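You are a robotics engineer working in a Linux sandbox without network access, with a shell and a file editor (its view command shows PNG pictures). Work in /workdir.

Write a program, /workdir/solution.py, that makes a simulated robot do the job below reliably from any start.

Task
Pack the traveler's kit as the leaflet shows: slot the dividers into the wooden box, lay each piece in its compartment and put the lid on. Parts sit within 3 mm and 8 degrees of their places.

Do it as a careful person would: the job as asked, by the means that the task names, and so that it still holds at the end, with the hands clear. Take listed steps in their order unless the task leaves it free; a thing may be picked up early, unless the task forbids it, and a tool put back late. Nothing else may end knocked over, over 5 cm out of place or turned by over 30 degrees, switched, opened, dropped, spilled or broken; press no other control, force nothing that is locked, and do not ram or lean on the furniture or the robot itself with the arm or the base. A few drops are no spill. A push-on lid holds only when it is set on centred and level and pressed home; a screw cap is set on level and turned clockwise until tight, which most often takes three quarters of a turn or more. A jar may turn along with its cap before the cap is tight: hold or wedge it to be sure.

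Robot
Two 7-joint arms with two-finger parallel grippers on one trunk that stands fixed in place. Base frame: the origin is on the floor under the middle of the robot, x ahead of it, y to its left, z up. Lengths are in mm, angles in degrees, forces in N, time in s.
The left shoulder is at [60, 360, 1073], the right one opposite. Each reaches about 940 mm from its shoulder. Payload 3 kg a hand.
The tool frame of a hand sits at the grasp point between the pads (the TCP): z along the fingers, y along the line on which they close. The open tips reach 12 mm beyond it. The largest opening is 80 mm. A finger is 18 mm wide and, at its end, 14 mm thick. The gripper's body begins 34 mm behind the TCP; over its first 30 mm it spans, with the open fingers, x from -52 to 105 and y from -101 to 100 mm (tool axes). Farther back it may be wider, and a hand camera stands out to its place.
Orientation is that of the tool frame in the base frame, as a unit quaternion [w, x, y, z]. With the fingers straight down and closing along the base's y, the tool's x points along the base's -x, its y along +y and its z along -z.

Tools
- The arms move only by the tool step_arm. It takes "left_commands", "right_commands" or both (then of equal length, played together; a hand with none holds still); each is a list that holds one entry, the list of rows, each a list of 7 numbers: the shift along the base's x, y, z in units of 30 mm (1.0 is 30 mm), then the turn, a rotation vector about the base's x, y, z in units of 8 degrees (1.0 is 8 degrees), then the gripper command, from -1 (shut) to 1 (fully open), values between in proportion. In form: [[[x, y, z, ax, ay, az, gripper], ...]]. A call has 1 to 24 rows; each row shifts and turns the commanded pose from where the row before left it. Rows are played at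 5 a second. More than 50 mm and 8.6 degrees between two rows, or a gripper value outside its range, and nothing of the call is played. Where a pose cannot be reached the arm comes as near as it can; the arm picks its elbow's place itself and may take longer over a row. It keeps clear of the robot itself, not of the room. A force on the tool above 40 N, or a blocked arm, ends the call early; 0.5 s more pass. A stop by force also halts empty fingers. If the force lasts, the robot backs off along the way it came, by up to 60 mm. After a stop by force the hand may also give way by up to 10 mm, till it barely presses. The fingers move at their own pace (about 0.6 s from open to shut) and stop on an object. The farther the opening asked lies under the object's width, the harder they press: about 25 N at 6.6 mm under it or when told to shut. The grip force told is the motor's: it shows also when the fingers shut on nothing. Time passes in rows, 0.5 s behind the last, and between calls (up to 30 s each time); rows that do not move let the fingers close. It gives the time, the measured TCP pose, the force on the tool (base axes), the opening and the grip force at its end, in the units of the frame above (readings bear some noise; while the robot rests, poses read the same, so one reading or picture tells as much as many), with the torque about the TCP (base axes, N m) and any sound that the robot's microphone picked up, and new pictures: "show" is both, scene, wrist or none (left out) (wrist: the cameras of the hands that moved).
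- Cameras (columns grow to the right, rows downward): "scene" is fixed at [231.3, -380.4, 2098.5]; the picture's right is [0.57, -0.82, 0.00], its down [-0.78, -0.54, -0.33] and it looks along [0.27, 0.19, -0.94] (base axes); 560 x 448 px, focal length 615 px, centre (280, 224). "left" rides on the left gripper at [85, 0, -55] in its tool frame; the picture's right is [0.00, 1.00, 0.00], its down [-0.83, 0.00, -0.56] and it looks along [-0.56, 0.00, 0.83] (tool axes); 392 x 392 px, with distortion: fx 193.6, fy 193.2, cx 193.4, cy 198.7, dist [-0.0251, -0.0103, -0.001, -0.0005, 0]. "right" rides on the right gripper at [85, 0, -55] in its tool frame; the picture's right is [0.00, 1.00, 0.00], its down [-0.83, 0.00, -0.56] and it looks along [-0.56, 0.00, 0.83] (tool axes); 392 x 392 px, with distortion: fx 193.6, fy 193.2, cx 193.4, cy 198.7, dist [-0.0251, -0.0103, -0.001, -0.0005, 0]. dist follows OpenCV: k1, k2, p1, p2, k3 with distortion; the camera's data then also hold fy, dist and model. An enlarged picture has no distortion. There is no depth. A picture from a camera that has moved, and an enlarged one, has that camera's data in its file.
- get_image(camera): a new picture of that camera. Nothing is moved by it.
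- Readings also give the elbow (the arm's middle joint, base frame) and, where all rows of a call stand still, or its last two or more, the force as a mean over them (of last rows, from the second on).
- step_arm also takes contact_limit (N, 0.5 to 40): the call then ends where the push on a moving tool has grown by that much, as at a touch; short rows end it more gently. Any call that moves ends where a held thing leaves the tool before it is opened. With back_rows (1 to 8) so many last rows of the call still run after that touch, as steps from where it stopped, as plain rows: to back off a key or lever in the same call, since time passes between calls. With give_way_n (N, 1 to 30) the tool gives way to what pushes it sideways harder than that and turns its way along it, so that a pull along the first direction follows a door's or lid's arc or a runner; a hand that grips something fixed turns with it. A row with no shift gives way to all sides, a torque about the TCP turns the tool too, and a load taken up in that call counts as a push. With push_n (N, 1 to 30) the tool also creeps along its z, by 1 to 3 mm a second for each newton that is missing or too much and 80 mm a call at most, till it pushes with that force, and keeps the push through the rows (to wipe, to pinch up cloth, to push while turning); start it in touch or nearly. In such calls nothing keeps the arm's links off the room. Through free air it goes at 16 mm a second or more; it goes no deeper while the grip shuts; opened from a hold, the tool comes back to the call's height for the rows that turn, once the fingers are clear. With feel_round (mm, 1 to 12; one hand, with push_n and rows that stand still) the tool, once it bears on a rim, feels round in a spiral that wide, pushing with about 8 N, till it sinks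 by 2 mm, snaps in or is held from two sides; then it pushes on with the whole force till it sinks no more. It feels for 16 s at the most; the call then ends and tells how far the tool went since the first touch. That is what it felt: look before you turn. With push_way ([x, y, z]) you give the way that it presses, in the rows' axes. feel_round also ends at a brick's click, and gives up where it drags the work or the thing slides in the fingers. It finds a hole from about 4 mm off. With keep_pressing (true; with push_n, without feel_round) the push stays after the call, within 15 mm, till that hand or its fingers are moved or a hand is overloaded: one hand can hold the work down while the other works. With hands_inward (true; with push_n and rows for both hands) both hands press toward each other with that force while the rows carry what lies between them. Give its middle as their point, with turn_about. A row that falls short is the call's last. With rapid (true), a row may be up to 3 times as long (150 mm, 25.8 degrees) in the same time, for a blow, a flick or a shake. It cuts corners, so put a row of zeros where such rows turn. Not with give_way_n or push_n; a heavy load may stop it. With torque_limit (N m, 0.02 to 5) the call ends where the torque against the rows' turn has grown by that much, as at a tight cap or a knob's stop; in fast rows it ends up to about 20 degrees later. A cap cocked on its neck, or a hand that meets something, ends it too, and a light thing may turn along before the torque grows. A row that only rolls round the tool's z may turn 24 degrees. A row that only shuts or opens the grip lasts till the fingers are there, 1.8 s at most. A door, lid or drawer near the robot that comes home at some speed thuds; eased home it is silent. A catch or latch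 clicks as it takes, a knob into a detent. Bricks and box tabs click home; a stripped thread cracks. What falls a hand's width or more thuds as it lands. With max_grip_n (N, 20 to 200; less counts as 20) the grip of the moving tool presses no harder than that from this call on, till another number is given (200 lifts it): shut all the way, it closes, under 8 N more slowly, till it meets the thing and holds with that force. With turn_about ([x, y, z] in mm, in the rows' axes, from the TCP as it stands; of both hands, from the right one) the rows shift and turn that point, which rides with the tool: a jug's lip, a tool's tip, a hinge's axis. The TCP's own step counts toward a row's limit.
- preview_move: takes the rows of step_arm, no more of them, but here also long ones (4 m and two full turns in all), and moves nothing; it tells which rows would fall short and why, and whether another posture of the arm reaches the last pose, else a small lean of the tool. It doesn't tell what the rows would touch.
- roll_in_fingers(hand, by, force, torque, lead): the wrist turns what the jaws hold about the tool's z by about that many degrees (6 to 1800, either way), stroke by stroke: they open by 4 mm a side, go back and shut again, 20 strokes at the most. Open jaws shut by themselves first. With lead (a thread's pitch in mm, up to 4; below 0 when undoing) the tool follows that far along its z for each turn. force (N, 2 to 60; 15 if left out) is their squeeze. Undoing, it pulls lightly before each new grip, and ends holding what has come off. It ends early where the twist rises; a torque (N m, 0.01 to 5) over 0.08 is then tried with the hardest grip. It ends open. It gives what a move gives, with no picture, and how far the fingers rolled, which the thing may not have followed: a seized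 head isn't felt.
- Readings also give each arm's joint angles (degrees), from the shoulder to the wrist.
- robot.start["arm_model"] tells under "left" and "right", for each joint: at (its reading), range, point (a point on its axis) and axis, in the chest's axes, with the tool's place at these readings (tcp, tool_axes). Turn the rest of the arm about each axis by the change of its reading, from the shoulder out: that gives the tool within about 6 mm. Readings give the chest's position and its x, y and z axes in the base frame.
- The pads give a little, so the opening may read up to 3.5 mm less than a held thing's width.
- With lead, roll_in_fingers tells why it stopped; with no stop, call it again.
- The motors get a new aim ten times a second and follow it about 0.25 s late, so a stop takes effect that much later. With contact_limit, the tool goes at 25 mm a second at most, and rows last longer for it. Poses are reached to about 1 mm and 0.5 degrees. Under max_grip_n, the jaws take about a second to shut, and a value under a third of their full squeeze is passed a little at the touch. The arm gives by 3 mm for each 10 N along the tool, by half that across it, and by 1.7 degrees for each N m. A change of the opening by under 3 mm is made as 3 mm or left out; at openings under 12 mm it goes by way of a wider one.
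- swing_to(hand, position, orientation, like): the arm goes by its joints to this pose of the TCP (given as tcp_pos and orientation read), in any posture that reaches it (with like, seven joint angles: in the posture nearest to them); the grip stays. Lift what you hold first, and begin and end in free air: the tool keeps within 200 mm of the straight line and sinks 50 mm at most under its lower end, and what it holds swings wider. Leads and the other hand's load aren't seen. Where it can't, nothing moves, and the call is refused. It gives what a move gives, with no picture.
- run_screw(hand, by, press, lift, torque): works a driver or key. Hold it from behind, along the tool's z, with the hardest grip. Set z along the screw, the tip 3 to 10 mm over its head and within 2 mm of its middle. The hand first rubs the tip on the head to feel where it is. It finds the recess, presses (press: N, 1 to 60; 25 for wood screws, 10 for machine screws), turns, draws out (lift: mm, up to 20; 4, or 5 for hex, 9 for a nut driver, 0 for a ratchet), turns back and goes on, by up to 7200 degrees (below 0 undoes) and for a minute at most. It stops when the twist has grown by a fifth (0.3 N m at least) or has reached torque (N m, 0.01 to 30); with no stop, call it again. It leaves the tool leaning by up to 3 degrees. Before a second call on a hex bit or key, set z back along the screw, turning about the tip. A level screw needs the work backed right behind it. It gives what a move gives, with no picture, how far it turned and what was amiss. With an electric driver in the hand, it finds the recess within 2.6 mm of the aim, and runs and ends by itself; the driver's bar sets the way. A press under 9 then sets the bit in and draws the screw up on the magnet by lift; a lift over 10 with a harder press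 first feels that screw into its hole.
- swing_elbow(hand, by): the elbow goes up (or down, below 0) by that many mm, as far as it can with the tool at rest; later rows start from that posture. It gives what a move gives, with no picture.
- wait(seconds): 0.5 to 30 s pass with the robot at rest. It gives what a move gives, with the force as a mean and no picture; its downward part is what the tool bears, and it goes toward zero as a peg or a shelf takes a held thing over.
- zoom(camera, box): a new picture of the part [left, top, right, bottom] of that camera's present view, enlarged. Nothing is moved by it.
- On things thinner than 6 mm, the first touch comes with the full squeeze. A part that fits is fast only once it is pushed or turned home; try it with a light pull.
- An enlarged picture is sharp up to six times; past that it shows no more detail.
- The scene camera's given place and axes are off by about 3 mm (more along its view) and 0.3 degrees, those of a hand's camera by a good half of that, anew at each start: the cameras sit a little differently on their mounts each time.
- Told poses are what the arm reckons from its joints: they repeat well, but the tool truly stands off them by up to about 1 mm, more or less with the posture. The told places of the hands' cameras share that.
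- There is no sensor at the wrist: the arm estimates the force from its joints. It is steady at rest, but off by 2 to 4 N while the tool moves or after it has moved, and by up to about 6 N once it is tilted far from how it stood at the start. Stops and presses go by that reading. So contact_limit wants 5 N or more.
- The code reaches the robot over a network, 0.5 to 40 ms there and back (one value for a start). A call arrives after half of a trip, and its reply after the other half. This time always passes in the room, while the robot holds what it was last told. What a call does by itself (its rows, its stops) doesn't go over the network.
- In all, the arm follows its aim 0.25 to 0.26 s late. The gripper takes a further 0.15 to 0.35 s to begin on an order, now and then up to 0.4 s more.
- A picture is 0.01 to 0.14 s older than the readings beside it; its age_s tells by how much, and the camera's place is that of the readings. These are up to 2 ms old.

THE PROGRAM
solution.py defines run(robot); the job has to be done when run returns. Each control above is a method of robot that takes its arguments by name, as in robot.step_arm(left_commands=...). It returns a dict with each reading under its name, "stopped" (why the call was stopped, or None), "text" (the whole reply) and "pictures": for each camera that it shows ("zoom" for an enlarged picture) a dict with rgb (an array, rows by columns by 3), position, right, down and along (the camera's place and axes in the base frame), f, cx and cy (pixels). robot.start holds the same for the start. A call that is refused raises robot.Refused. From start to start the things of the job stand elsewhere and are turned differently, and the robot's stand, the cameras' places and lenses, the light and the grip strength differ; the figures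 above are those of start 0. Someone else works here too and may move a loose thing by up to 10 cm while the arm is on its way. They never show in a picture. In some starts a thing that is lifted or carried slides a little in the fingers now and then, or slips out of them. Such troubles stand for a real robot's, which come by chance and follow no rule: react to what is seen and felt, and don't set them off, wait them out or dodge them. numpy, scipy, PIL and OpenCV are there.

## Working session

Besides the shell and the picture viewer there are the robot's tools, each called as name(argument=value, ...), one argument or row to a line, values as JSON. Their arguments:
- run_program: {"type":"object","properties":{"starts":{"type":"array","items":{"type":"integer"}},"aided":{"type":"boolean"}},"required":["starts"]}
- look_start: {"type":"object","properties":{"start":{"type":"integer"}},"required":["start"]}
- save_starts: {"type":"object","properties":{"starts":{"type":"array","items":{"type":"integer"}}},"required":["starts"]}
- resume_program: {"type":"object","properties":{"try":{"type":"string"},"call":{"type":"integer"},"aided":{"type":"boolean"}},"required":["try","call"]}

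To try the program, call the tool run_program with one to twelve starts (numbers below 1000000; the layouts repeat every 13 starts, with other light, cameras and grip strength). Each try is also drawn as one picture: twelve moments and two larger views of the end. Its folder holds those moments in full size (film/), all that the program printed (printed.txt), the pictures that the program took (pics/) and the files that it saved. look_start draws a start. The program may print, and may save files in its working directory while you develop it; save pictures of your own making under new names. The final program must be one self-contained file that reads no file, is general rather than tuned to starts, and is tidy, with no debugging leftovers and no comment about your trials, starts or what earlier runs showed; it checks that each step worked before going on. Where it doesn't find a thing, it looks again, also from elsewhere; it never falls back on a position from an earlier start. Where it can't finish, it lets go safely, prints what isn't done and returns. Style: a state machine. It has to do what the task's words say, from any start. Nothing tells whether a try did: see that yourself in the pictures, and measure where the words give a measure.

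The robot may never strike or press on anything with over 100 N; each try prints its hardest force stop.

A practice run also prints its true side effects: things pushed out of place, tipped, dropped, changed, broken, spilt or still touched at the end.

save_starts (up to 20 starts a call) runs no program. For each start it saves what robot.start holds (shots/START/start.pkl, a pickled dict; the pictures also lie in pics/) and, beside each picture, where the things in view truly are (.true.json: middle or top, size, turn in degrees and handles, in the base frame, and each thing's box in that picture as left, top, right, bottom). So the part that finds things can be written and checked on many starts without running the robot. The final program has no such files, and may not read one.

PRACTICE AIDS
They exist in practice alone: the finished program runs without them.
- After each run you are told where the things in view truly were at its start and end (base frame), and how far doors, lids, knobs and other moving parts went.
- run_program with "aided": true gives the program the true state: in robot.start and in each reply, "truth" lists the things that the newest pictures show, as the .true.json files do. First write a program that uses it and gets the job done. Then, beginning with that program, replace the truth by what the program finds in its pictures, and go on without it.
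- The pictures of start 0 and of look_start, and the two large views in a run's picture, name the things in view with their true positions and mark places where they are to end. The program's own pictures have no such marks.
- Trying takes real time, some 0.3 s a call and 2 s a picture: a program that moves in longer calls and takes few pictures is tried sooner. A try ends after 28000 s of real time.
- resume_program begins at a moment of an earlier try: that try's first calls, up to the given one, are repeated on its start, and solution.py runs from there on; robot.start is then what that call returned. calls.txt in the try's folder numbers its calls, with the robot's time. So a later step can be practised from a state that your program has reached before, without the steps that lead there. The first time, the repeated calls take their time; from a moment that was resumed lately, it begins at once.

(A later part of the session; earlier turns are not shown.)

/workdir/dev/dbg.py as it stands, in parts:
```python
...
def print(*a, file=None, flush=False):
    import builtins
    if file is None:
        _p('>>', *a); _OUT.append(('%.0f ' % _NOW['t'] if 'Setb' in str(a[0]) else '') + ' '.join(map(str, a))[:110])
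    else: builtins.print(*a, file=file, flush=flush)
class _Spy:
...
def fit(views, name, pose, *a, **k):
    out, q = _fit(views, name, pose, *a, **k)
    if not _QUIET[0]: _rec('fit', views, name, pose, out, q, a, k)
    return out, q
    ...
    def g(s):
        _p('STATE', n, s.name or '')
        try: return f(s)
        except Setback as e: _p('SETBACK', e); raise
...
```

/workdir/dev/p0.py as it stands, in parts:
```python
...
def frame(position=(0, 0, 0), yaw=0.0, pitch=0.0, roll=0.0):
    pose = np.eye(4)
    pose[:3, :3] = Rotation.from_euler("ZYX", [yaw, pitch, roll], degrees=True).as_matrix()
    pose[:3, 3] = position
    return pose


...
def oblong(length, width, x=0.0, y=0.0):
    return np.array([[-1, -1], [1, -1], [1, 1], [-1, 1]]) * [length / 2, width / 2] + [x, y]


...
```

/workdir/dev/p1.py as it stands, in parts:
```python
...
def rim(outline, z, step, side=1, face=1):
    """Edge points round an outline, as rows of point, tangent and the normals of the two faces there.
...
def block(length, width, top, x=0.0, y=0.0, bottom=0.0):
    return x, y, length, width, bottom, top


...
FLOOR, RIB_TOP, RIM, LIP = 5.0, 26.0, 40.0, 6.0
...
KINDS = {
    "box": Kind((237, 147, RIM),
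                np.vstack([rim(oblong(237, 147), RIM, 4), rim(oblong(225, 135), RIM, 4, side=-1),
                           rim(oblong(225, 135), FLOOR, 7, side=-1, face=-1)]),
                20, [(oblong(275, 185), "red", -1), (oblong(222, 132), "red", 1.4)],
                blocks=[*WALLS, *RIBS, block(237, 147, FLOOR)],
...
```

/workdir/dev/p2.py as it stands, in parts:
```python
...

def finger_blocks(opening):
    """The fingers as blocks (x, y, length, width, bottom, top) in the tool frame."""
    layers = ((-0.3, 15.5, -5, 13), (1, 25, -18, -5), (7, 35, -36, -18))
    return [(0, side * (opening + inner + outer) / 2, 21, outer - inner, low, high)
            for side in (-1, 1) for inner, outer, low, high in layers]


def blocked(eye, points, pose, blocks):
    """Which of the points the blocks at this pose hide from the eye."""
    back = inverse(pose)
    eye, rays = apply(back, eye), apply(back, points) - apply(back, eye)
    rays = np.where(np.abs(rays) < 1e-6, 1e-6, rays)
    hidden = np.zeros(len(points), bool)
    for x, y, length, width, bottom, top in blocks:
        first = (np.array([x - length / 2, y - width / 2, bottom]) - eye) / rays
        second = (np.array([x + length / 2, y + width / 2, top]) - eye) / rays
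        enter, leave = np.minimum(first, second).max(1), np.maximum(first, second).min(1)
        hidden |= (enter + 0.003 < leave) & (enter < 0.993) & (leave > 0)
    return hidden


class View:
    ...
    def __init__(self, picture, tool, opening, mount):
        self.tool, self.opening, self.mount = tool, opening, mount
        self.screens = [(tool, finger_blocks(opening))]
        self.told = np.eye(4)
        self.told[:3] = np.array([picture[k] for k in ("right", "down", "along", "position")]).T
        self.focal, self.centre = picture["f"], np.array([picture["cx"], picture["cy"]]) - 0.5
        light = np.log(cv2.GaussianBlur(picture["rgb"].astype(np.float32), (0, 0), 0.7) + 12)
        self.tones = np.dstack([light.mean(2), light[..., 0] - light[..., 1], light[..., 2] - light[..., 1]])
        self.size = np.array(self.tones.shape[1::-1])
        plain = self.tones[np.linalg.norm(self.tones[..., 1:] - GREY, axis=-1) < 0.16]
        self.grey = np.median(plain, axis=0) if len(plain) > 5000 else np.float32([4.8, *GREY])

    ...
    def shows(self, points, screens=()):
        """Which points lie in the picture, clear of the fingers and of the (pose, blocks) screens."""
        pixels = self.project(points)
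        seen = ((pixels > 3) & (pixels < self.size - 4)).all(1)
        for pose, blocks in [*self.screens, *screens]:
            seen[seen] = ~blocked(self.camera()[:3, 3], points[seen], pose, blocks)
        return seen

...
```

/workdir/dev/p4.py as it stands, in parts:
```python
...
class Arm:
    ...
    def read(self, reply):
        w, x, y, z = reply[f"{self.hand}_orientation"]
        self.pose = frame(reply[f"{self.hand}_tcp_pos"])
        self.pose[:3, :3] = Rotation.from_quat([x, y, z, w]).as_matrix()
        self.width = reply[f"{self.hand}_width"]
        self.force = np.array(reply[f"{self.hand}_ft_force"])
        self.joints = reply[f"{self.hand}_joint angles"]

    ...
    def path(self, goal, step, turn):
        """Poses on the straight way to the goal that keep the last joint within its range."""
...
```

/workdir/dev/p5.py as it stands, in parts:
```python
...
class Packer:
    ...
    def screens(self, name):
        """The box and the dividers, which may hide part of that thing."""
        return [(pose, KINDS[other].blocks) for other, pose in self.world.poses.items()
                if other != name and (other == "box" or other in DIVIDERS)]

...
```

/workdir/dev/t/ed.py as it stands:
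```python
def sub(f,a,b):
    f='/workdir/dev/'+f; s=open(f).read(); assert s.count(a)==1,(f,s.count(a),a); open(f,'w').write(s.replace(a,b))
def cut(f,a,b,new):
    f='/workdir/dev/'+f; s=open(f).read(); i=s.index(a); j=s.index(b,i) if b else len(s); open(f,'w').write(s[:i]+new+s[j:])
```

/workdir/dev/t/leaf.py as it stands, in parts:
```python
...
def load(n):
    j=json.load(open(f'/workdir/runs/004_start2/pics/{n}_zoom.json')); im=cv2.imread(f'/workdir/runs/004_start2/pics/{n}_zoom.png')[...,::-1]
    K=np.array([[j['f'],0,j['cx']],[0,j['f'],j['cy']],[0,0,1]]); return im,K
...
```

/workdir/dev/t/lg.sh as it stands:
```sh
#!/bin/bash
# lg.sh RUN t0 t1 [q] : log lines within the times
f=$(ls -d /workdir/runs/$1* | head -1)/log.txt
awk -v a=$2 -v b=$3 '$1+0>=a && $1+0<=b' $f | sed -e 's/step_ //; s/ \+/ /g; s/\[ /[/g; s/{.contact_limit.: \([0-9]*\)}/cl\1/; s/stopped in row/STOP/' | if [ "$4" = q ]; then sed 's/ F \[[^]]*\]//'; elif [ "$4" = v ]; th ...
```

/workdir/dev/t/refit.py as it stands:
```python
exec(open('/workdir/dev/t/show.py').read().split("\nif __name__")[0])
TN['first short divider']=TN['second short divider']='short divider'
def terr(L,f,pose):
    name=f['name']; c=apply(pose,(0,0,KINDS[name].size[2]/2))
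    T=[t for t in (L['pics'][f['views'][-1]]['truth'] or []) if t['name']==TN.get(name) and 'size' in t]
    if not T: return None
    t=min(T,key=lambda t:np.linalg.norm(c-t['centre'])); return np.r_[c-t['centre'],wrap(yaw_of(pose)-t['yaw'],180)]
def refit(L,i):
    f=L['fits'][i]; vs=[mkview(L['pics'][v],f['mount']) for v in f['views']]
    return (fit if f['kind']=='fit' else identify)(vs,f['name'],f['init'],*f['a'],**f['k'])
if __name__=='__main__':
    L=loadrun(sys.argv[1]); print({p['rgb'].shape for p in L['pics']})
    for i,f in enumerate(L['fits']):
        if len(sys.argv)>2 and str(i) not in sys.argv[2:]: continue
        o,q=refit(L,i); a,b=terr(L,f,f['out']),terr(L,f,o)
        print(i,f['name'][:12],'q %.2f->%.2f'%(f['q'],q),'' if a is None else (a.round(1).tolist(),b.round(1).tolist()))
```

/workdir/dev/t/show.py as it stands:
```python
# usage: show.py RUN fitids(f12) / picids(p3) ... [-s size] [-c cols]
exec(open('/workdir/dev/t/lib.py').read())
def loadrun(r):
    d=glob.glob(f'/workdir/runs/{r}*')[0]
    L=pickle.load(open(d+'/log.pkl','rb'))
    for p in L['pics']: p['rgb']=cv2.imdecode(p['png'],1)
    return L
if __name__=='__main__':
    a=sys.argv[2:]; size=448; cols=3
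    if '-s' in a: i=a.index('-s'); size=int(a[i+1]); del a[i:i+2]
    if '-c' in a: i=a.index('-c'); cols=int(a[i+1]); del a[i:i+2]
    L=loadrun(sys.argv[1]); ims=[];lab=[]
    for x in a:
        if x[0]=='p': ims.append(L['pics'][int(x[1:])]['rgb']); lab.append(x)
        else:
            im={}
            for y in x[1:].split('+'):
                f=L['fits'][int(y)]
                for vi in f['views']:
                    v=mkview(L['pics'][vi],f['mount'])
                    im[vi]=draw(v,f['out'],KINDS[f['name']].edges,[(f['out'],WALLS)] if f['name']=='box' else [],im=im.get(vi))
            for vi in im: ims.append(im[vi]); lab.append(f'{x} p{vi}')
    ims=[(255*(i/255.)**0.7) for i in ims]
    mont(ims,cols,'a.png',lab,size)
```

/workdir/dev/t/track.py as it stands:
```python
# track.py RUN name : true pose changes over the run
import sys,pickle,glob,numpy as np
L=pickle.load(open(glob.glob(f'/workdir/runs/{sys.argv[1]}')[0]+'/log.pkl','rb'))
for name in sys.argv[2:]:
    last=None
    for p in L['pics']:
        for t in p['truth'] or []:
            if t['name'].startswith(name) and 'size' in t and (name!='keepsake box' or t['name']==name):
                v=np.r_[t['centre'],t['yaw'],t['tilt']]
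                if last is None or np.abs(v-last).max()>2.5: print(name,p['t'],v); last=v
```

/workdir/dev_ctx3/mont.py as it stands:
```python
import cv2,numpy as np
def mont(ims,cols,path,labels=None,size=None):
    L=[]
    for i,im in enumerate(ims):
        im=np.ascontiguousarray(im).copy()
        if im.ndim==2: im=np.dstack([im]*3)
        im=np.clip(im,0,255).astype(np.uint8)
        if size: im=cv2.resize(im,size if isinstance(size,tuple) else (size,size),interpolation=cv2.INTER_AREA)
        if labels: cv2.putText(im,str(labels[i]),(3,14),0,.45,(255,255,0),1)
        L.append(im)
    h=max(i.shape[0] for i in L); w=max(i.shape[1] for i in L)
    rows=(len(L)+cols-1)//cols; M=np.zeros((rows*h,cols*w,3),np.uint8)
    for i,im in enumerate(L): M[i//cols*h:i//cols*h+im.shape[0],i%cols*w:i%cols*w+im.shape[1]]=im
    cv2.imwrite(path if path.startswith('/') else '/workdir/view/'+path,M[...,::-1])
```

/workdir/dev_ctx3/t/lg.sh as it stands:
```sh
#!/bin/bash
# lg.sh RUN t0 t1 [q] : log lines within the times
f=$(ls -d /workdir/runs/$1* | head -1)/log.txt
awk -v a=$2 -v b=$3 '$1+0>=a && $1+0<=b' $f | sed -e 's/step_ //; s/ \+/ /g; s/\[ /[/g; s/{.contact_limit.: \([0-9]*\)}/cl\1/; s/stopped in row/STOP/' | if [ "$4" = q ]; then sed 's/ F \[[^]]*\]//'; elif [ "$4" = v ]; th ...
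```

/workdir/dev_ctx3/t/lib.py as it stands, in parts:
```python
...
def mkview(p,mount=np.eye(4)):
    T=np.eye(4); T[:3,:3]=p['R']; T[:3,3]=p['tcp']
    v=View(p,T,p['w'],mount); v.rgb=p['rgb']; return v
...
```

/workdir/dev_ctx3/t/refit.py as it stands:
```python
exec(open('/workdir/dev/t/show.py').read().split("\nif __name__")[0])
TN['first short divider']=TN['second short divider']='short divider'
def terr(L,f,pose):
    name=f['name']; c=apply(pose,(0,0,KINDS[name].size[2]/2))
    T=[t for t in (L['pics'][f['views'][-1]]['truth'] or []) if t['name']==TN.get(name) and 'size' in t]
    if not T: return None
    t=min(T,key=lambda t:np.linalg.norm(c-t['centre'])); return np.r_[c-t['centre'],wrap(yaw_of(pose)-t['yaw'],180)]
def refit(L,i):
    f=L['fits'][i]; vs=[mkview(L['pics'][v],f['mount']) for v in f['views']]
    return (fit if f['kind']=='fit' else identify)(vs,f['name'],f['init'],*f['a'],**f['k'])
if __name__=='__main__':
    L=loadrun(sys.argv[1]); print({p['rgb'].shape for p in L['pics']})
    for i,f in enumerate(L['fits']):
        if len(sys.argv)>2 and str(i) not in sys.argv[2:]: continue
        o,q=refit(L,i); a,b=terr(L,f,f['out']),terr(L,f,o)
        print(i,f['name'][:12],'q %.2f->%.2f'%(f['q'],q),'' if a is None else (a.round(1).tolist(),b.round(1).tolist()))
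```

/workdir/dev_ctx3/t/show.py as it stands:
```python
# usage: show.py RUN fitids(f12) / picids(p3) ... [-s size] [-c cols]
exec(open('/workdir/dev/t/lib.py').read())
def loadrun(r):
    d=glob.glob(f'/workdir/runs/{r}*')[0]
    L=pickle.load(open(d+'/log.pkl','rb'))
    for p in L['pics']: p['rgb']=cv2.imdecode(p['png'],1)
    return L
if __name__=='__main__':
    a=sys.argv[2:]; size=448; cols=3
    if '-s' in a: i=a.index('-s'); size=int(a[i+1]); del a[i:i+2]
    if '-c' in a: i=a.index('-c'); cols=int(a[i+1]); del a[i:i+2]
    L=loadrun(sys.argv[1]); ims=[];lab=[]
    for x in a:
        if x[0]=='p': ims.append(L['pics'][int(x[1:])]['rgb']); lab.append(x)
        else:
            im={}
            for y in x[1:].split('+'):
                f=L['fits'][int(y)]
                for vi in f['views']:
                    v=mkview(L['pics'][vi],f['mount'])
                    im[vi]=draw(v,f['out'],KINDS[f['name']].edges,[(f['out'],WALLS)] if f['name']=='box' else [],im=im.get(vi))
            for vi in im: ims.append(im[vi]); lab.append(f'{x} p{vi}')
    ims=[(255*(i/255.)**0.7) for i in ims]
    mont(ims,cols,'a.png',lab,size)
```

View /workdir/view/a.png

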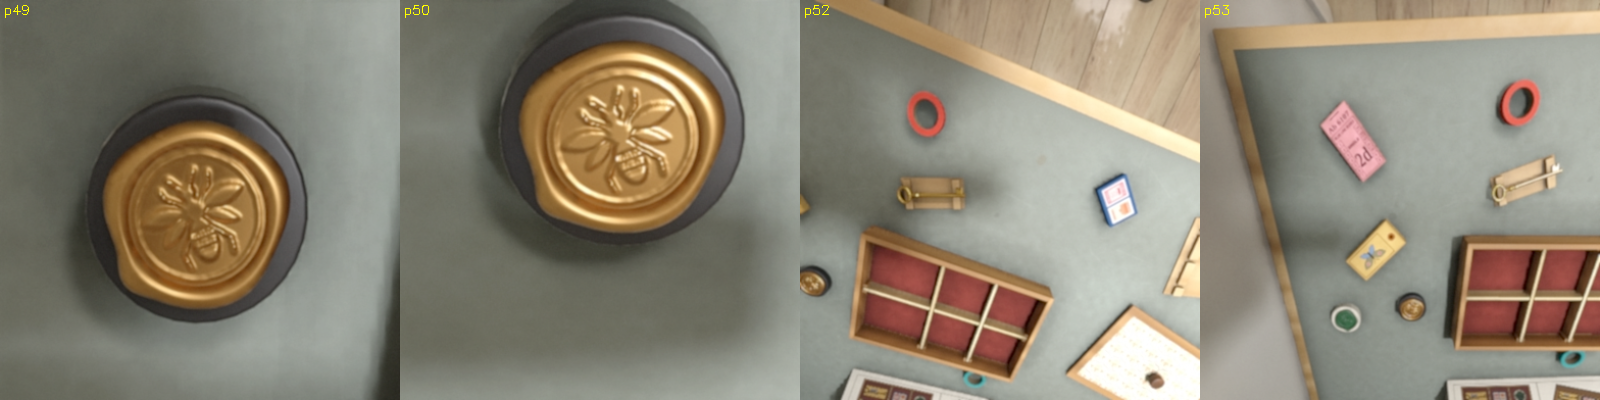

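```bash
cd /workdir; grep -n "STATE fetch key" runs/022_start19/log.txt | head -3; W=160 dev/t/lg.sh 022_start19 545 720 v | grep -v "v\[.*,.*\]" | head -70; python3 dev/t/track.py 022_start19 'little brass key';python3 dev/t/track.py 022_start19 'manila tag bundle' | tail -5
```

```text
670: 685.8 STATE fetch key
705: 712.5 STATE fetch key
740: 739.2 STATE fetch key
 548.9 held99 manila tags v[83] q1.00 [763.5 -392.7 740.4] 30.7/0.0 moved [0.4 -0.4 0.4] 0.6 err [0.5 -0.7 -0.3] -0.3 tilt 0
 548.9 slip xyz [-0.4 -0.4 -0.4] pitch -0.0
 550.3 STATE lay manila tags
 551.7 SETBACK the right arm was stopped: STOP 3 (right hand): the held thing left the tool; the commanded pose is now the measured one
 551.7 >> Setback: the right arm was stopped: STOP 3 (right hand): the held thing left the tool; the commanded pose is now the measured one.
 551.7 STATE recover manila tags
 554.7 STATE survey manila tags
 569.3 STATE choose manila tags
 575.9 sign manila tags 0.165
 575.9 ident106 manila tags v[87] q1.00 [763.1 -394.4 740. ] 33.1/0.0 moved [-1.2 0.1 0. ] 0.2 err [0.1 -0.4 0.4] 0.1 tilt 0
 575.9 STATE plan_packing manila tags
 575.9 STATE fetch manila tags
 581.5 fit107 manila tags v[88] q1.00 [763.3 -394.4 740. ] 33.1/0.0 moved [0.2 -0. 0. ] -0.0 err [0.3 -0.4 0.4] 0.1 tilt 0
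 586.5 held108 manila tags v[89] q0.98 [763.4 -394.6 740.2] 33.1/0.2 moved [-0.1 -0.1 0.2] -0.0 err [0.3 -0.6 -0.4] 0.1 tilt 0
 586.5 slip xyz [0.1 -0.1 -0.2] pitch -0.2
 587.9 STATE lay manila tags
 596.1 held109 manila tags v[90] q0.92 [724.6 -191. 805.5] -78.6/0.1 moved [0.6 -0.5 -2.4] 0.3 err [-0.3 0. -0.2] 0.4 tilt 0
 596.1 slip xyz [-0.6 -0.5 2.4] pitch 0.1
 596.1 fit110 box v[91] q0.88 [744.6 -116.7 740. ] -78.5/0.0 moved [0.9 -0.6 -0. ] 0.2 err [-0.4 -0.7 -0. ] 0.5 tilt 0
 602.4 STATE choose manila tags
 602.4 STATE verify manila tags
 610.0 fit111 box v[92] q0.90 [744. -116.7 740.1] -78.6/0.0 moved [-0.1 -0.6 0.1] -0.1 err [-1. -0.7 0.1] 0.4 tilt 0
 610.0 fit112 manila tags v[93] q0.93 [723.6 -191.1 745.1] -78.4/0.0 moved [-0.1 -0.2 0. ] 0.3 err [0.6 -0.1 0.5] 0.6 tilt 0
 610.0 off manila tags [-0.1 -0.2 0. ] 0.3 lean 0.0
 610.0 STATE choose manila tags
 612.3 ident113 red tape v[94] q0.98 [911.3 -112.9 740. ] 0.0/0.0 moved [-1.4 -1. 0. ] 0.0 err [0.3 0.1 0.5] -125.0 tilt 0
 612.3 STATE plan_packing red tape
 612.3 STATE plan_clearing red tape
 612.3 STATE fetch red tape
 626.0 fit114 red tape v[95] q0.99 [911.1 -113.7 740. ] 0.0/0.0 moved [-0.2 -0.8 0. ] 0.0 err [0.1 -0.7 0.5] -125.0 tilt 0
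 632.6 STATE stage red tape
 642.8 STATE choose red tape
 654.4 ident115 red tape v[96] q0.99 [833.3 -289.8 740. ] -26.9/0.0 moved [0. -1.3 0. ] 0.0 err [0.3 -0.8 0.5] -126.9 tilt 0
 654.4 STATE plan_packing red tape
 654.4 STATE fetch red tape
 659.0 fit116 red tape v[97] q0.98 [833.5 -289.8 740. ] -26.9/0.0 moved [0.3 0.1 0. ] 0.0 err [0.5 -0.8 0.5] -126.9 tilt 0
 663.8 held117 red tape v[98] q0.91 [835.1 -292.7 738.3] -26.9/1.6 moved [2.8 -1.7 -1.7] 0.0 err [1.9 -2.6 -2.2] -125.9 tilt 0
 663.8 slip xyz [-2.5 -0.9 1.7] pitch -1.6
 665.3 STATE lay red tape
 673.0 held118 red tape v[99] q0.89 [776.9 -97.8 806.7] 71.3/1.3 moved [-1.1 0.8 -0. ] 0.0 err [1.8 2.1 -1.8] -125.7 tilt 0
 673.0 slip xyz [1.2 0.5 0.1] pitch 0.2
 673.0 fit119 box v[100] q0.80 [744.7 -116.7 739.8] -78.6/0.0 moved [0.1 0.7 -0.2] 0.1 err [-0.3 -0.7 -0.2] 0.4 tilt 0
 679.6 STATE choose red tape
 679.6 STATE verify red tape
 684.2 fit120 box v[101] q0.86 [744.5 -116.4 740.1] -78.6/0.0 moved [-0.3 -0.2 0.1] -0.0 err [-0.5 -0.4 0.1] 0.4 tilt 0
 684.2 fit121 red tape v[102] q0.98 [775.9 -100.9 760.1] -78.6/0.0 moved [1.5 -0.6 0. ] -0.0 err [-0.1 0.1 0.6] 84.4 tilt 0
 684.2 off red tape [1.5 -0.6 0. ] -0.0 lean 0.0
 684.2 STATE choose red tape
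 685.8 ident122 key v[103] q0.89 [641.5 -158.7 751. ] -80.4/0.0 moved [-1. 0.2 0. ] -179.0 err [-1.5 0.3 0.2] -0.4 tilt 0
 685.8 STATE plan_packing key
 685.8 STATE fetch key
 690.8 fit123 key v[104] q0.82 [641.4 -158.6 751. ] -80.2/0.0 moved [-0.1 -0.1 0. ] 0.1 err [-1.6 0.4 0.2] -0.2 tilt 0
 694.9 held124 key v[105] q0.92 [640.8 -158.6 752. ] -80.1/1.5 moved [-0.1 -0.4 1. ] 0.3 err [-1.2 0.3 1.2] -0.1 tilt 0
 694.9 slip xyz [0.2 0.4 -0.9] pitch -1.5
 696.3 STATE lay key
 699.0 held125 key v[106] q0.91 [722.9 -190.9 820.2] -78.1/2.4 moved [-0.4 -0.1 0.3] 0.3 err [-1.1 -0. 1.5] 0.9 tilt 0
 699.0 slip xyz [-0.2 0.1 -0.3] pitch -0.8
 699.0 fit126 box v[107] q0.77 [743.1 -111.1 739.6] -78.7/0.0 moved [-5.5 -0.2 -0.4] -0.1 err [-1.9 4.9 -0.4] 0.3 tilt 0
 705.7 STATE choose key
 705.7 STATE verify key
 711.5 fit127 box v[108] q0.90 [744. -116.6 739.9] -78.6/0.0 moved [5.5 -0.3 -0.1] 0.1 err [-1. -0.6 -0.1] 0.4 tilt 0
 711.5 ident128 key v[109] q0.84 [722.6 -186. 759.6] -78.6/0.0 moved [-5.7 -0.1 0. ] -0.0 err [-1.4 0. -0.1] 0.4 tilt 0
 711.5 off key [-5.7 -0.1 0. ] -0.0 lean 0.0
 711.5 >> 712 key [-5.7 -0.1] 0
 711.5 STATE choose key
 712.5 ident129 key v[110] q0.80 [722.5 -185.9 759.7] -78.7/0.0 moved [-0.1 -0.1 0. ] -0.0 err [-1.5 0.1 -0. ] 0.3 tilt 0
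 712.5 STATE plan_packing key
 712.5 STATE fetch key
 717.7 fit130 key v[111] q0.72 [723. -185.3 759.7] -79.4/0.0 moved [-0.5 0.6 0. ] -0.7 err [-1. 0.7 -0. ] -0.4 tilt 0
little brass key 9.5 [ 643. -159.  753.  -80.    0.]
little brass key 699.0 [ 724. -191.  821.  -79.    0.]
little brass key 711.5 [ 724. -186.  762.  -79.    0.]
little brass key 725.1 [ 724. -192.  817.  -78.    0.]
little brass key 738.1 [ 724. -186.  762.  -78.    0.]
little brass key 751.9 [ 725. -193.  818.  -79.    0.]
little brass key 765.1 [ 724. -187.  762.  -79.    0.]
little brass key 778.7 [ 725. -192.  818.  -79.    0.]
little brass key 791.7 [ 724. -186.  762.  -79.    0.]
little brass key 805.3 [ 725. -193.  817.  -78.    0.]
little brass key 818.5 [ 724. -187.  762.  -79.    0.]
little brass key 832.1 [ 725. -193.  818.  -79.    0.]
little brass key 845.3 [ 724. -185.  766.  -78.    6.]
little brass key 858.9 [ 725. -192.  820.  -78.    6.]
little brass key 872.2 [ 724. -186.  762.  -79.    0.]
little brass key 885.8 [ 724. -192.  818.  -78.    0.]
little brass key 899.1 [ 723. -186.  762.  -79.    0.]
little brass key 912.7 [ 725. -192.  818.  -78.    1.]
little brass key 927.1 [ 724. -184.  766.  -78.    6.]
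manila tag bundle 9.5 [ 763. -392.  747.   30.    0.]
manila tag bundle 563.0 [ 763. -394.  747.   33.    0.]
manila tag bundle 596.1 [ 725. -191.  813.  -79.    0.]
manila tag bundle 610.0 [ 723. -191.  752.  -79.    0.]
```

```bash
cd /workdir; python3 dev/t/show.py 022_start19 f126 f127 -s 700 -c 2; W=170 dev/t/lg.sh 022_start24 100 150 | tail -42; python3 dev/t/track.py 022_start24 'long divider'
```

```text
 107.3 #68 r n4 [757.3, -127.8, 829.1] yaw -71.2 lean 6.1 w 2.4 F [-0.7, -1.0, -0.5] 
 108.0 #69 r n1 [757.2, -128.0, 828.8] yaw -71.3 lean 6.1 w 2.4 F [-0.2, -0.7, -0.5] 
 108.0 held20 long divider v[12] q1.00 [765.6 -153. 805. ] 108.8/0.1 moved [-0.3 0. -0.3] 0.1 err [-0.4 0. 0. ] -0.2 tilt 0
 108.0 slip xyz [-0.4 -0.1 0.2] pitch 0.0
 108.0 held21 long divider v[13] q1.00 [765.5 -153. 805.2] 108.7/0.2 moved [0. 0.1 -0. ] 0.1 err [-0.4 -0. 0.2] -0.3 tilt 0
 108.0 slip xyz [-0. -0.1 -0. ] pitch 0.2
 108.0 fit22 box v[14] q0.84 [758.2 -130.9 739.2] 88.6/0.0 moved [1. 0.4 -0.8] -0.2 err [-1.8 0.1 -0.8] 0.6 tilt 0
 109.5 #73 r n4 [749.7, -105.5, 814.9] yaw -71.3 lean 6.1 w 2.2 F [0.2, -1.1, -0.2] 
 111.1 #74 r n5 [749.9, -106.2, 799.0] yaw -71.3 lean 6.1 w 0.0 F [2.0, -0.6, -0.3] cl6 STOP 5 (right hand): the held thing left the tool; the commanded pose is now the m
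 111.8 #75 r n1 [749.8, -106.3, 798.9] yaw -71.3 lean 6.1 w 0.0 F [2.0, -0.6, -0.1] cl6 
 114.9 #76 r n13 [759.2, -104.9, 798.8] yaw -91.3 lean 6.1 w 0.0 F [0.0, 0.0, 0.1] 
 114.9 fit23 box v[15] q0.82 [758.5 -130.6 739.5] 88.8/0.0 moved [0.2 -0.2 -0.5] 0.1 err [-1.5 0.4 -0.5] 0.8 tilt 0
 115.7 #78 r n1 [759.5, -105.5, 794.3] yaw -91.3 lean 6.1 w 0.0 F [0.0, -0.9, 0.8] 
 118.4 #79 r n13 [759.8, -104.5, 777.8] yaw -91.3 lean 6.2 w 0.0 F [-0.4, 0.0, 2.4] cl9 STOP 11 (right hand): the force on the tool changed by as much as was asked; the c
 119.9 #80 r n6 [760.0, -105.0, 777.7] yaw -91.3 lean 6.3 w 0.0 F [0.5, -0.3, 2.9] cl9 STOP 5 (right hand): the force on the tool changed by as much as was asked; the com
 121.6 #81 r n6 [758.8, -105.5, 797.4] yaw -91.3 lean 6.3 w 0.0 F [-0.4, -1.4, -0.7] 
 121.6 fit24 box v[16] q0.81 [758.3 -130.8 739. ] 88.7/0.0 moved [-0.1 0.1 -1. ] -0.0 err [-1.7 0.2 -1. ] 0.7 tilt 0
 121.6 fit25 box v[17] q0.84 [758.4 -130.7 739.2] 88.7/0.0 moved [0. -0.1 -0.8] 0.0 err [-1.6 0.3 -0.8] 0.7 tilt 0
 122.5 #84 r n1 [757.9, -105.5, 794.3] yaw -91.3 lean 6.3 w 0.0 F [0.0, -0.7, -0.5] 
 125.1 #85 r n13 [758.7, -105.3, 777.8] yaw -91.3 lean 6.3 w 0.0 F [-0.2, -0.3, 1.9] cl9 STOP 11 (right hand): the force on the tool changed by as much as was asked; the 
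 126.5 #86 r n6 [758.9, -106.0, 777.6] yaw -91.3 lean 6.3 w 0.0 F [0.1, -0.2, 3.2] cl9 STOP 5 (right hand): the force on the tool changed by as much as was asked; the com
 128.2 #87 r n6 [757.2, -105.7, 797.5] yaw -91.3 lean 6.3 w 0.0 F [0.2, -1.6, -1.1] 
 128.2 fit26 box v[18] q0.83 [758.6 -130.5 739.5] 88.8/0.0 moved [0.2 -0.2 -0.5] 0.0 err [-1.4 0.5 -0.5] 0.8 tilt 0
 128.2 fit27 box v[19] q0.81 [758.6 -130.5 739.1] 88.8/0.0 moved [0. -0. -0.9] 0.0 err [-1.4 0.5 -0.9] 0.8 tilt 0
 129.1 #90 r n1 [760.4, -105.9, 794.7] yaw -91.3 lean 6.3 w 0.0 F [1.0, 0.3, -0.2] 
 131.7 #91 r n13 [761.1, -105.4, 777.5] yaw -91.3 lean 6.3 w 0.0 F [2.0, -2.4, 2.1] cl9 STOP 10 (right hand): the force on the tool changed by as much as was asked; the c
 133.0 #92 r n6 [762.0, -105.0, 777.7] yaw -91.3 lean 6.3 w 0.0 F [0.5, -0.1, 1.8] cl9 STOP 4 (right hand): the force on the tool changed by as much as was asked; the com
 134.7 #93 r n6 [760.9, -105.4, 797.5] yaw -91.3 lean 6.3 w 0.0 F [0.8, -0.9, -0.3] 
 134.7 fit28 box v[20] q0.80 [758.4 -130.7 739.2] 88.7/0.0 moved [-0.2 0.1 -0.8] -0.1 err [-1.6 0.3 -0.8] 0.7 tilt 0
 137.9 #95 r n13 [750.5, -107.0, 798.6] yaw -71.2 lean 6.3 w 0.0 F [0.7, -0.8, -0.4] 
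 137.9 STATE level long divider
 138.8 #96 r n2 [750.2, -107.3, 831.0] yaw -71.4 lean 6.3 w 0.0 F [0.7, 0.7, -0.8] 
 140.2 #97 r n4 [688.3, -104.5, 831.2] yaw -91.3 lean 6.2 w 0.0 F [-0.1, 0.1, 1.0] 
 143.3 #98 r n13 [688.5, -104.8, 791.8] yaw -91.1 lean 6.2 w 0.0 F [-1.2, -0.5, -0.1] cl12 
 143.3 SETBACK the long divider did not meet the box's wall
 143.3 >> Setback: the long divider did not meet the box's wall.
 143.3 STATE recover long divider
 144.4 #99 r n3 [688.5, -104.8, 791.8] yaw -91.1 lean 6.2 w 0.0 F [-1.0, -0.4, -0.1] 
 145.8 #100 r n1 [688.5, -104.8, 791.7] yaw -91.1 lean 6.2 w 8.0 F [-0.7, -0.8, -0.2] 
 147.4 #101 r n5 [688.2, -105.0, 828.1] yaw -91.1 lean 6.2 w 8.0 F [0.8, -0.2, -0.7] 
 147.4 STATE survey long divider
 149.7 #102 r n9 [687.7, -104.4, 1084.9] yaw -91.5 lean 6.1 w 80.0 F [0.1, -2.4, -0.8] 
long divider 11.7 [637. 121. 755. -89.   0.]
long divider 108.0 [ 766. -153.  816.  109.    0.]
long divider 114.9 [ 759. -132.  756.  109.    0.]
```

View /workdir/view/a.png

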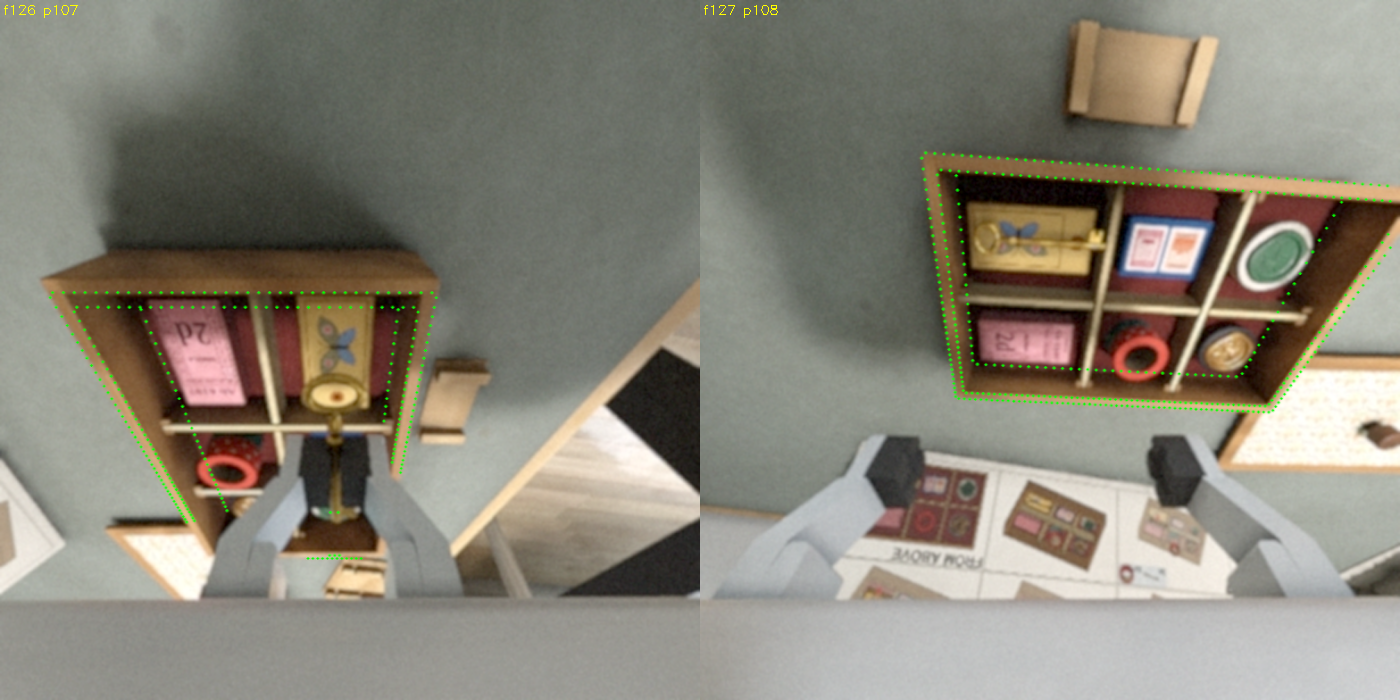

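```bash
cd /workdir; cat dev/t/lib.py; cat dev/t/ed.py; cat dev/build.sh; ls runs | tr '\n' ' '
```

```text
import sys,pickle,glob,time; sys.path.insert(0,'/workdir/dev')
exec(''.join(open(f).read() for f in sorted(glob.glob('/workdir/dev/p[0-9].py'))))
from layouts import truth
from mont import mont
def mkview(p,mount=np.eye(4)):
    T=np.eye(4); T[:3,:3]=p['R']; T[:3,3]=p['tcp']
    v=View(p,T,p['w'],mount); v.rgb=p['rgb']; return v
def draw(v,pose,edges,screens=(),sc=2,im=None,col=(0,255,0)):
    if im is None: im=cv2.resize(v.rgb,None,fx=sc,fy=sc,interpolation=cv2.INTER_CUBIC)
    P=apply(pose,edges[:,:3]); k=facing(edges,apply(inverse(pose),v.camera()[:3,3]))
    k&=v.shows(P,screens)
    for u in v.project(P[k]): cv2.circle(im,tuple(np.rint(((u+.5)*sc-.5)*16).astype(int).tolist()),16,col,-1,cv2.LINE_AA,4)
    return im

TN={'box':'keepsake box','lid':'keepsake box lid','divider rest':'divider rest','key rest':'key rest','long divider':'long divider','bee tin':'bee seal tin','tree tin':'tree seal tin','teal tape':'teal washi tape','stamp box':'postage stamp box','pink tickets':'pink ticket bundle','manila tags':'manila tag bundle','red tape':'red washi tape','key':'little brass key'}
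def alltruth(s):
    T={}
    for k in (s%13,s%13+13):
        if k<20: T.update(truth(k))
    o=glob.glob(f'/workdir/runs/008_start{s%13}/out.pkl')
    if o:
        for p in pickle.load(open(o[0],'rb'))['survey']:
            for t in p['truth']:
                if 'short' not in t['name'] and 'size' in t: T.setdefault(t['name'],t)
    return T
def tpose(t): return frame([*t['centre'][:2],t['foot_top_z'][0]],t['yaw'])
def sub(f,a,b):
    f='/workdir/dev/'+f; s=open(f).read(); assert s.count(a)==1,(f,s.count(a),a); open(f,'w').write(s.replace(a,b))
def cut(f,a,b,new):
    f='/workdir/dev/'+f; s=open(f).read(); i=s.index(a); j=s.index(b,i) if b else len(s); open(f,'w').write(s[:i]+new+s[j:])
#!/bin/bash
# usage: build.sh [final | dbg [experiment.py]]
cd /workdir/dev
if [ "$1" = final ]; then cat p[0-9].py > ../solution.py; else cat p[0-9].py dbg.py $2 > ../solution.py; fi
python3 -c "import ast;ast.parse(open('/workdir/solution.py').read())" && wc -l ../solution.py
002_start2 003_start2 004_start2 005_start2 006_start2 007_start3 008_start0 008_start1 008_start10 008_start11 008_start2 008_start3 008_start4 008_start5 008_start6 008_start7 008_start8 008_start9 009_start0 010_start0 011_start0 012_start0 013_start0 014_start0 015_start2 015_start3 015_start4 016_start1 016_start3 016_start4 016_start9 017_start1 017_start3 017_start8 017_start9 018_start1 018_start9 019_start0 019_start3 019_start5 019_start6 019_start7 019_start8 020_start0 020_start10 020_start11 020_start12 020_start2 020_start5 020_start6 020_start7 021_start0 022_start14 022_start16 022_start17 022_start19 022_start20 022_start21 022_start22 022_start24 
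```

```bash
cd /workdir; mkdir -p dev_ctx4; cp dev/p?.py dev/dbg.py dev_ctx4/; cat > dev/t/boxreg.py <<'E'
# regression of single-view box fits over logged runs
exec(open('/workdir/dev/t/refit.py').read().split("\nif __name__")[0])
import os
rows=[]
for r in sorted(sum((glob.glob(f'/workdir/runs/{n}*') for n in sys.argv[1:]),[])):
    L=loadrun(os.path.basename(r)+'/') if False else pickle.load(open(r+'/log.pkl','rb'))
    for i,f in enumerate(L['fits']):
        if f['name']!='box' or len(f['views'])!=1 or f['a'][:2]==(14,4): continue
        p=L['pics'][f['views'][0]]; p['rgb']=cv2.imdecode(p['png'],1)
        v=mkview(p,f['mount'])
        held=[g for g in L['fits'][max(i-1,0):i] if g['kind']=='held' and abs(L['pics'][g['views'][0]]['t']-p['t'])<0.5]
        if held: v.screens.append((held[0]['out'],KINDS[held[0]['name']].blocks))
        o,q=fit([v],'box',f['init'],*f['a'],**f['k'])
        e0,e1,e2=terr(L,f,f['init']),terr(L,f,f['out']),terr(L,f,o)
        if e0 is None: continue
        rows.append((os.path.basename(r),i,np.hypot(*e0[:2]),np.hypot(*e1[:2]),np.hypot(*e2[:2]),f['q'],q,held[0]['name'] if held else ''))
A=np.array([r[2:7] for r in rows]); still=A[:,0]<7
print(len(A),'rms prior %.2f old %.2f new %.2f'%tuple(np.sqrt((A[still,:3]**2).mean(0))),'q pct old',np.percentile(A[still,3],[0,1,5,50]).round(2),'new',np.percentile(A[still,4],[0,1,5,50]).round(2))
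for r in rows:
    if max(r[2:5])>3.2 or min(r[5:7])<0.6: print(r[0],r[1],'prior %.1f old %.1f new %.1f q %.2f->%.2f'%r[2:7],r[7])
E
export OMP_NUM_THREADS=1; time python3 dev/t/boxreg.py 020 022
```

```text
530 rms prior 1.33 old 1.42 new 1.40 q pct old [0.27 0.39 0.76 0.87] new [0.27 0.39 0.76 0.87]
020_start0 16 prior 1.9 old 6.3 new 6.3 q 0.86->0.86 
020_start12 16 prior 0.1 old 5.1 new 5.1 q 0.85->0.85 
022_start14 16 prior 21.8 old 19.9 new 19.9 q 0.80->0.80 
022_start17 132 prior 0.9 old 1.0 new 1.0 q 0.40->0.40 lid
022_start19 126 prior 0.7 old 5.2 new 5.2 q 0.77->0.76 key
022_start19 127 prior 5.2 old 1.2 new 1.2 q 0.90->0.90 
022_start19 133 prior 1.2 old 5.5 new 5.5 q 0.79->0.79 key
022_start19 134 prior 5.5 old 1.2 new 1.2 q 0.91->0.91 
022_start19 140 prior 1.2 old 5.0 new 5.0 q 0.79->0.79 key
022_start19 141 prior 5.0 old 1.3 new 1.3 q 0.90->0.90 
022_start19 147 prior 1.3 old 5.5 new 1.1 q 0.80->0.88 key
022_start19 148 prior 5.5 old 1.0 new 1.0 q 0.90->0.90 
022_start19 154 prior 1.0 old 5.3 new 5.3 q 0.76->0.76 key
022_start19 155 prior 5.3 old 1.2 new 1.2 q 0.91->0.91 
022_start19 161 prior 1.2 old 5.3 new 5.3 q 0.78->0.79 key
022_start19 162 prior 5.3 old 0.9 new 0.9 q 0.91->0.91 
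022_start19 168 prior 0.9 old 5.3 new 5.3 q 0.79->0.79 key
022_start19 169 prior 5.3 old 1.2 new 1.2 q 0.92->0.92 
022_start19 175 prior 1.2 old 5.1 new 5.1 q 0.76->0.76 key
022_start19 176 prior 5.1 old 1.1 new 1.1 q 0.91->0.91 
022_start19 182 prior 1.1 old 5.2 new 5.2 q 0.77->0.76 key
022_start19 183 prior 5.2 old 1.2 new 1.2 q 0.91->0.91 
022_start20 16 prior 59.2 old 62.8 new 62.8 q 0.05->0.05 
022_start21 16 prior 1.0 old 4.0 new 4.0 q 0.52->0.52 
022_start21 30 prior 0.4 old 3.8 new 3.8 q 0.32->0.32 
022_start21 44 prior 0.6 old 3.2 new 3.2 q 0.38->0.38 
022_start21 58 prior 0.8 old 2.7 new 2.7 q 0.35->0.35 
022_start21 72 prior 0.9 old 3.0 new 3.0 q 0.36->0.36 
022_start21 86 prior 0.8 old 3.5 new 3.5 q 0.27->0.27 
022_start21 100 prior 0.7 old 3.1 new 3.1 q 0.32->0.32 
real	0m53.988s
user	0m53.881s
sys	0m0.860s
```

```bash
cd /workdir; cat > /tmp/e.py <<'E'
exec(open('/workdir/dev/t/ed.py').read())
sub('p1.py','''                           rim(oblong(225, 135), FLOOR, 7, side=-1, face=-1)]),''','''                           rim(oblong(225, 135), FLOOR, 7, side=-1, face=-1), rim(oblong(237, 147), 0, 7, face=-1)]),''')
cut('p2.py','def finger_blocks','def blocked','''def hand_blocks(opening):
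    """The gripper's body and fingers as blocks (x, y, length, width, bottom, top) in the tool frame."""
    layers = ((-0.3, 15.5, -5, 13), (1, 25, -18, -5), (7, 35, -36, -18))
    return [block(68, 220, -34, bottom=-76)] + [block(21, outer - inner, high, 0, side * (opening + inner + outer) / 2, low)
                                                for side in (-1, 1) for inner, outer, low, high in layers]


''')
sub('p2.py','finger_blocks(opening))]','hand_blocks(opening))]')
sub('p2.py','clear of the fingers and of','clear of the hand and of')
E
python3 /tmp/e.py; export OMP_NUM_THREADS=1; time python3 dev/t/boxreg.py 020 022
```

```text
530 rms prior 1.33 old 1.42 new 1.25 q pct old [0.27 0.39 0.76 0.87] new [0.27 0.42 0.78 0.88]
020_start0 16 prior 1.9 old 6.3 new 6.3 q 0.86->0.86 
020_start12 16 prior 0.1 old 5.1 new 5.1 q 0.85->0.85 
022_start14 16 prior 21.8 old 19.9 new 19.9 q 0.80->0.80 
022_start17 132 prior 0.9 old 1.0 new 0.4 q 0.40->1.00 lid
022_start19 126 prior 0.7 old 5.2 new 1.0 q 0.77->0.90 key
022_start19 127 prior 5.2 old 1.2 new 1.2 q 0.90->0.90 
022_start19 133 prior 1.2 old 5.5 new 0.8 q 0.79->0.94 key
022_start19 134 prior 5.5 old 1.2 new 1.2 q 0.91->0.91 
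022_start19 140 prior 1.2 old 5.0 new 0.9 q 0.79->0.93 key
022_start19 141 prior 5.0 old 1.3 new 1.3 q 0.90->0.90 
022_start19 147 prior 1.3 old 5.5 new 1.0 q 0.80->0.92 key
022_start19 148 prior 5.5 old 1.0 new 1.0 q 0.90->0.90 
022_start19 154 prior 1.0 old 5.3 new 0.8 q 0.76->0.91 key
022_start19 155 prior 5.3 old 1.2 new 1.2 q 0.91->0.91 
022_start19 161 prior 1.2 old 5.3 new 0.9 q 0.78->0.92 key
022_start19 162 prior 5.3 old 0.9 new 0.9 q 0.91->0.91 
022_start19 168 prior 0.9 old 5.3 new 0.7 q 0.79->0.91 key
022_start19 169 prior 5.3 old 1.2 new 1.2 q 0.92->0.92 
022_start19 175 prior 1.2 old 5.1 new 1.0 q 0.76->0.91 key
022_start19 176 prior 5.1 old 1.1 new 1.1 q 0.91->0.91 
022_start19 182 prior 1.1 old 5.2 new 1.1 q 0.77->0.90 key
022_start19 183 prior 5.2 old 1.2 new 1.2 q 0.91->0.91 
022_start20 16 prior 59.2 old 62.8 new 62.8 q 0.05->0.05 
022_start21 16 prior 1.0 old 4.0 new 4.0 q 0.52->0.52 
022_start21 30 prior 0.4 old 3.8 new 3.8 q 0.32->0.32 
022_start21 44 prior 0.6 old 3.2 new 3.2 q 0.38->0.38 
022_start21 58 prior 0.8 old 2.7 new 2.7 q 0.35->0.35 
022_start21 72 prior 0.9 old 3.0 new 3.0 q 0.36->0.36 
022_start21 86 prior 0.8 old 3.5 new 3.5 q 0.27->0.27 
022_start21 100 prior 0.7 old 3.1 new 3.1 q 0.32->0.32 
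real	0m54.010s
user	0m54.035s
sys	0m0.836s
```

```bash
cd /workdir; for f in runs/0*/log.txt; do awk -v f=$(basename $(dirname $f)) '/STATE/{s=$3" "$4" "$5" "$6; if($3=="fetch"){t0=$1}} /left the tool/&&/#/{print f, $1, "since fetch", $1-t0, s, $6,$7,$8}' $f; done; for f in runs/0*/log.txt; do tail -1 $f | awk '{print $1}'; done | awk '{s+=$1} END{print s/700, "full-run equivalents"}'; grep -h "slip xyz" runs/02*/log.txt | wc -l
```

```text
013_start0 325.8 since fetch 17.8 lay pink tickets  [611.5, -336.3, 827.7]
017_start1 357.1 since fetch 101.3 survey long divider  [754.6, -175.0, 914.7]
019_start7 91.2 since fetch 10.8 level long divider  [639.6, 109.3, 829.0]
020_start5 608.0 since fetch 12.2 lay manila tags  [741.7, -404.6, 827.7]
020_start7 443.7 since fetch 13.3 lay pink tickets  [643.8, -327.5, 827.7]
022_start19 551.7 since fetch 12.2 lay manila tags  [762.2, -392.7, 827.6]
022_start24 111.1 since fetch 30.9 slot long divider  [749.9, -106.2, 799.0]
33.0979 full-run equivalents
334
```

```bash
cd /workdir; python3 dev/t/track.py 019_start7 'long divider' | tail -4;  W=150 dev/t/lg.sh 019_start7 86 96; python3 dev/t/track.py 017_start1 'long divider' | tail -4; python3 dev/t/track.py 020_start5 'manila tag bundle' | head -3;  python3 dev/t/track.py 020_start7 'pink ticket bundle' | head -4; ls runs/019_start7/film
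```

```text
long divider 142.3 [ 767. -106.  818.  -94.    1.]
long divider 148.7 [ 767. -128.  784.  -74.    0.]
long divider 161.6 [ 767. -128.  756.  -74.    0.]
long divider 244.2 [ 764. -128.  756.  -74.    0.]
 87.7 #55 r n6 [640.0, 109.5, 766.6] yaw 84.6 lean 0.1 w 15.8 F [-1.0, -0.5, 1.4] cl10 
 88.8 #56 r n1 [640.0, 109.5, 766.6] yaw 84.6 lean 0.1 w 2.7 F [-0.9, -0.5, 1.3] 
 90.1 #57 r n4 [640.2, 109.7, 781.8] yaw 84.6 lean 0.1 w 2.7 F [1.9, 0.8, 0.1] 
 90.1 STATE level long divider
 91.2 #58 r n3 [639.6, 109.3, 829.0] yaw 84.6 lean 0.2 w 0.0 F [2.0, 0.6, 0.8] STOP 3 (right hand): the held thing left the tool; the commanded pose i
 91.2 SETBACK the right arm was stopped: STOP 3 (right hand): the held thing left the tool; the commanded pose is now the measured one
 91.2 >> Setback: the right arm was stopped: STOP 3 (right hand): the held thing left the tool; the commanded pose is now the measured one.
 91.2 STATE recover long divider
 92.4 #59 r n3 [639.8, 109.4, 829.2] yaw 84.6 lean 0.1 w 0.0 F [1.9, 0.7, 1.2] 
 93.9 #60 r n1 [639.8, 109.4, 829.2] yaw 84.6 lean 0.1 w 8.0 F [1.8, 0.7, 1.3] 
 94.7 #61 r n1 [639.8, 109.4, 829.2] yaw 84.6 lean 0.1 w 8.0 F [1.9, 0.7, 1.3] 
 94.7 STATE survey long divider
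long divider 322.3 [ 588.   53. 1071. -142.    0.]
long divider 325.7 [ 698. -153. 1071. -162.    0.]
long divider 328.5 [ 731. -383. 1071.  178.    0.]
long divider 354.0 [ 749. -150.  818.  -77.    0.]
manila tag bundle 10.0 [ 741. -406.  747.  152.    0.]
manila tag bundle 620.6 [ 743. -402.  747.  152.    0.]
manila tag bundle 654.1 [ 715. -217.  815.  -92.    0.]
pink ticket bundle 11.5 [ 615. -364.  748.   23.    0.]
pink ticket bundle 453.2 [ 624. -345.  748.   18.    0.]
pink ticket bundle 482.1 [ 822. -181.  814.  -74.    0.]
pink ticket bundle 495.7 [ 822. -181.  753.  -73.    0.]
00_0s.png
01_23s.png
02_50s.png
03_82s.png
04_104s.png
05_135s.png
06_171s.png
07_214s.png
08_265s.png
09_347s.png
10_431s.png
11_522s.png
```

```bash
cd /workdir; python3 dev/t/track.py 019_start7 'long divider' | head -4; python3 dev/t/track.py 013_start0 'pink ticket bundle' | head -4; W=150 dev/t/lg.sh 013_start0 318 326
```

```text
long divider 11.6 [643. 134. 755. -95.   0.]
long divider 142.3 [ 767. -106.  818.  -94.    1.]
long divider 148.7 [ 767. -128.  784.  -74.    0.]
long divider 161.6 [ 767. -128.  756.  -74.    0.]
pink ticket bundle 8.5 [ 592. -390.  748.  144.    0.]
pink ticket bundle 331.8 [ 601. -347.  748.  150.    0.]
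pink ticket bundle 377.3 [ 774. -194.  814.  -90.    0.]
pink ticket bundle 389.3 [ 775. -193.  753.  -89.    0.]
 318.1 #247 r n4 [589.6, -390.7, 779.5] yaw -36.4 lean 0.1 w 41.6 F [1.4, 0.4, 1.0] 
 319.8 #248 r n6 [590.0, -390.9, 761.1] yaw -36.5 lean 0.1 w 41.6 F [-0.4, -1.2, 1.3] cl10 
 321.4 #249 r n1 [590.0, -390.9, 761.1] yaw -36.5 lean 0.1 w 31.4 F [-0.4, -1.3, 1.4] 
 322.8 #250 r n4 [590.3, -391.3, 776.5] yaw -36.4 lean 0.1 w 31.4 F [0.4, -0.5, -2.0] 
 322.8 STATE lay pink tickets
 323.9 #251 r n3 [590.8, -391.0, 827.2] yaw -36.5 lean 0.1 w 31.4 F [1.5, 0.2, -1.0] 
 324.8 #252 r n2 [590.6, -354.0, 827.6] yaw -36.5 lean 0.2 w 31.4 F [-0.1, 0.4, -0.1] 
 325.8 #253 r n20 [611.5, -336.3, 827.7] yaw -22.4 lean 0.1 w 21.3 F [0.1, 0.1, -0.7] STOP 3 (right hand): the held thing left the tool; the commanded
 325.8 SETBACK the right arm was stopped: STOP 3 (right hand): the held thing left the tool; the commanded pose is now the measured one
 325.8 >> Setback: the right arm was stopped: STOP 3 (right hand): the held thing left the tool; the commanded pose is now the measured one.
 325.8 STATE recover pink tickets
```

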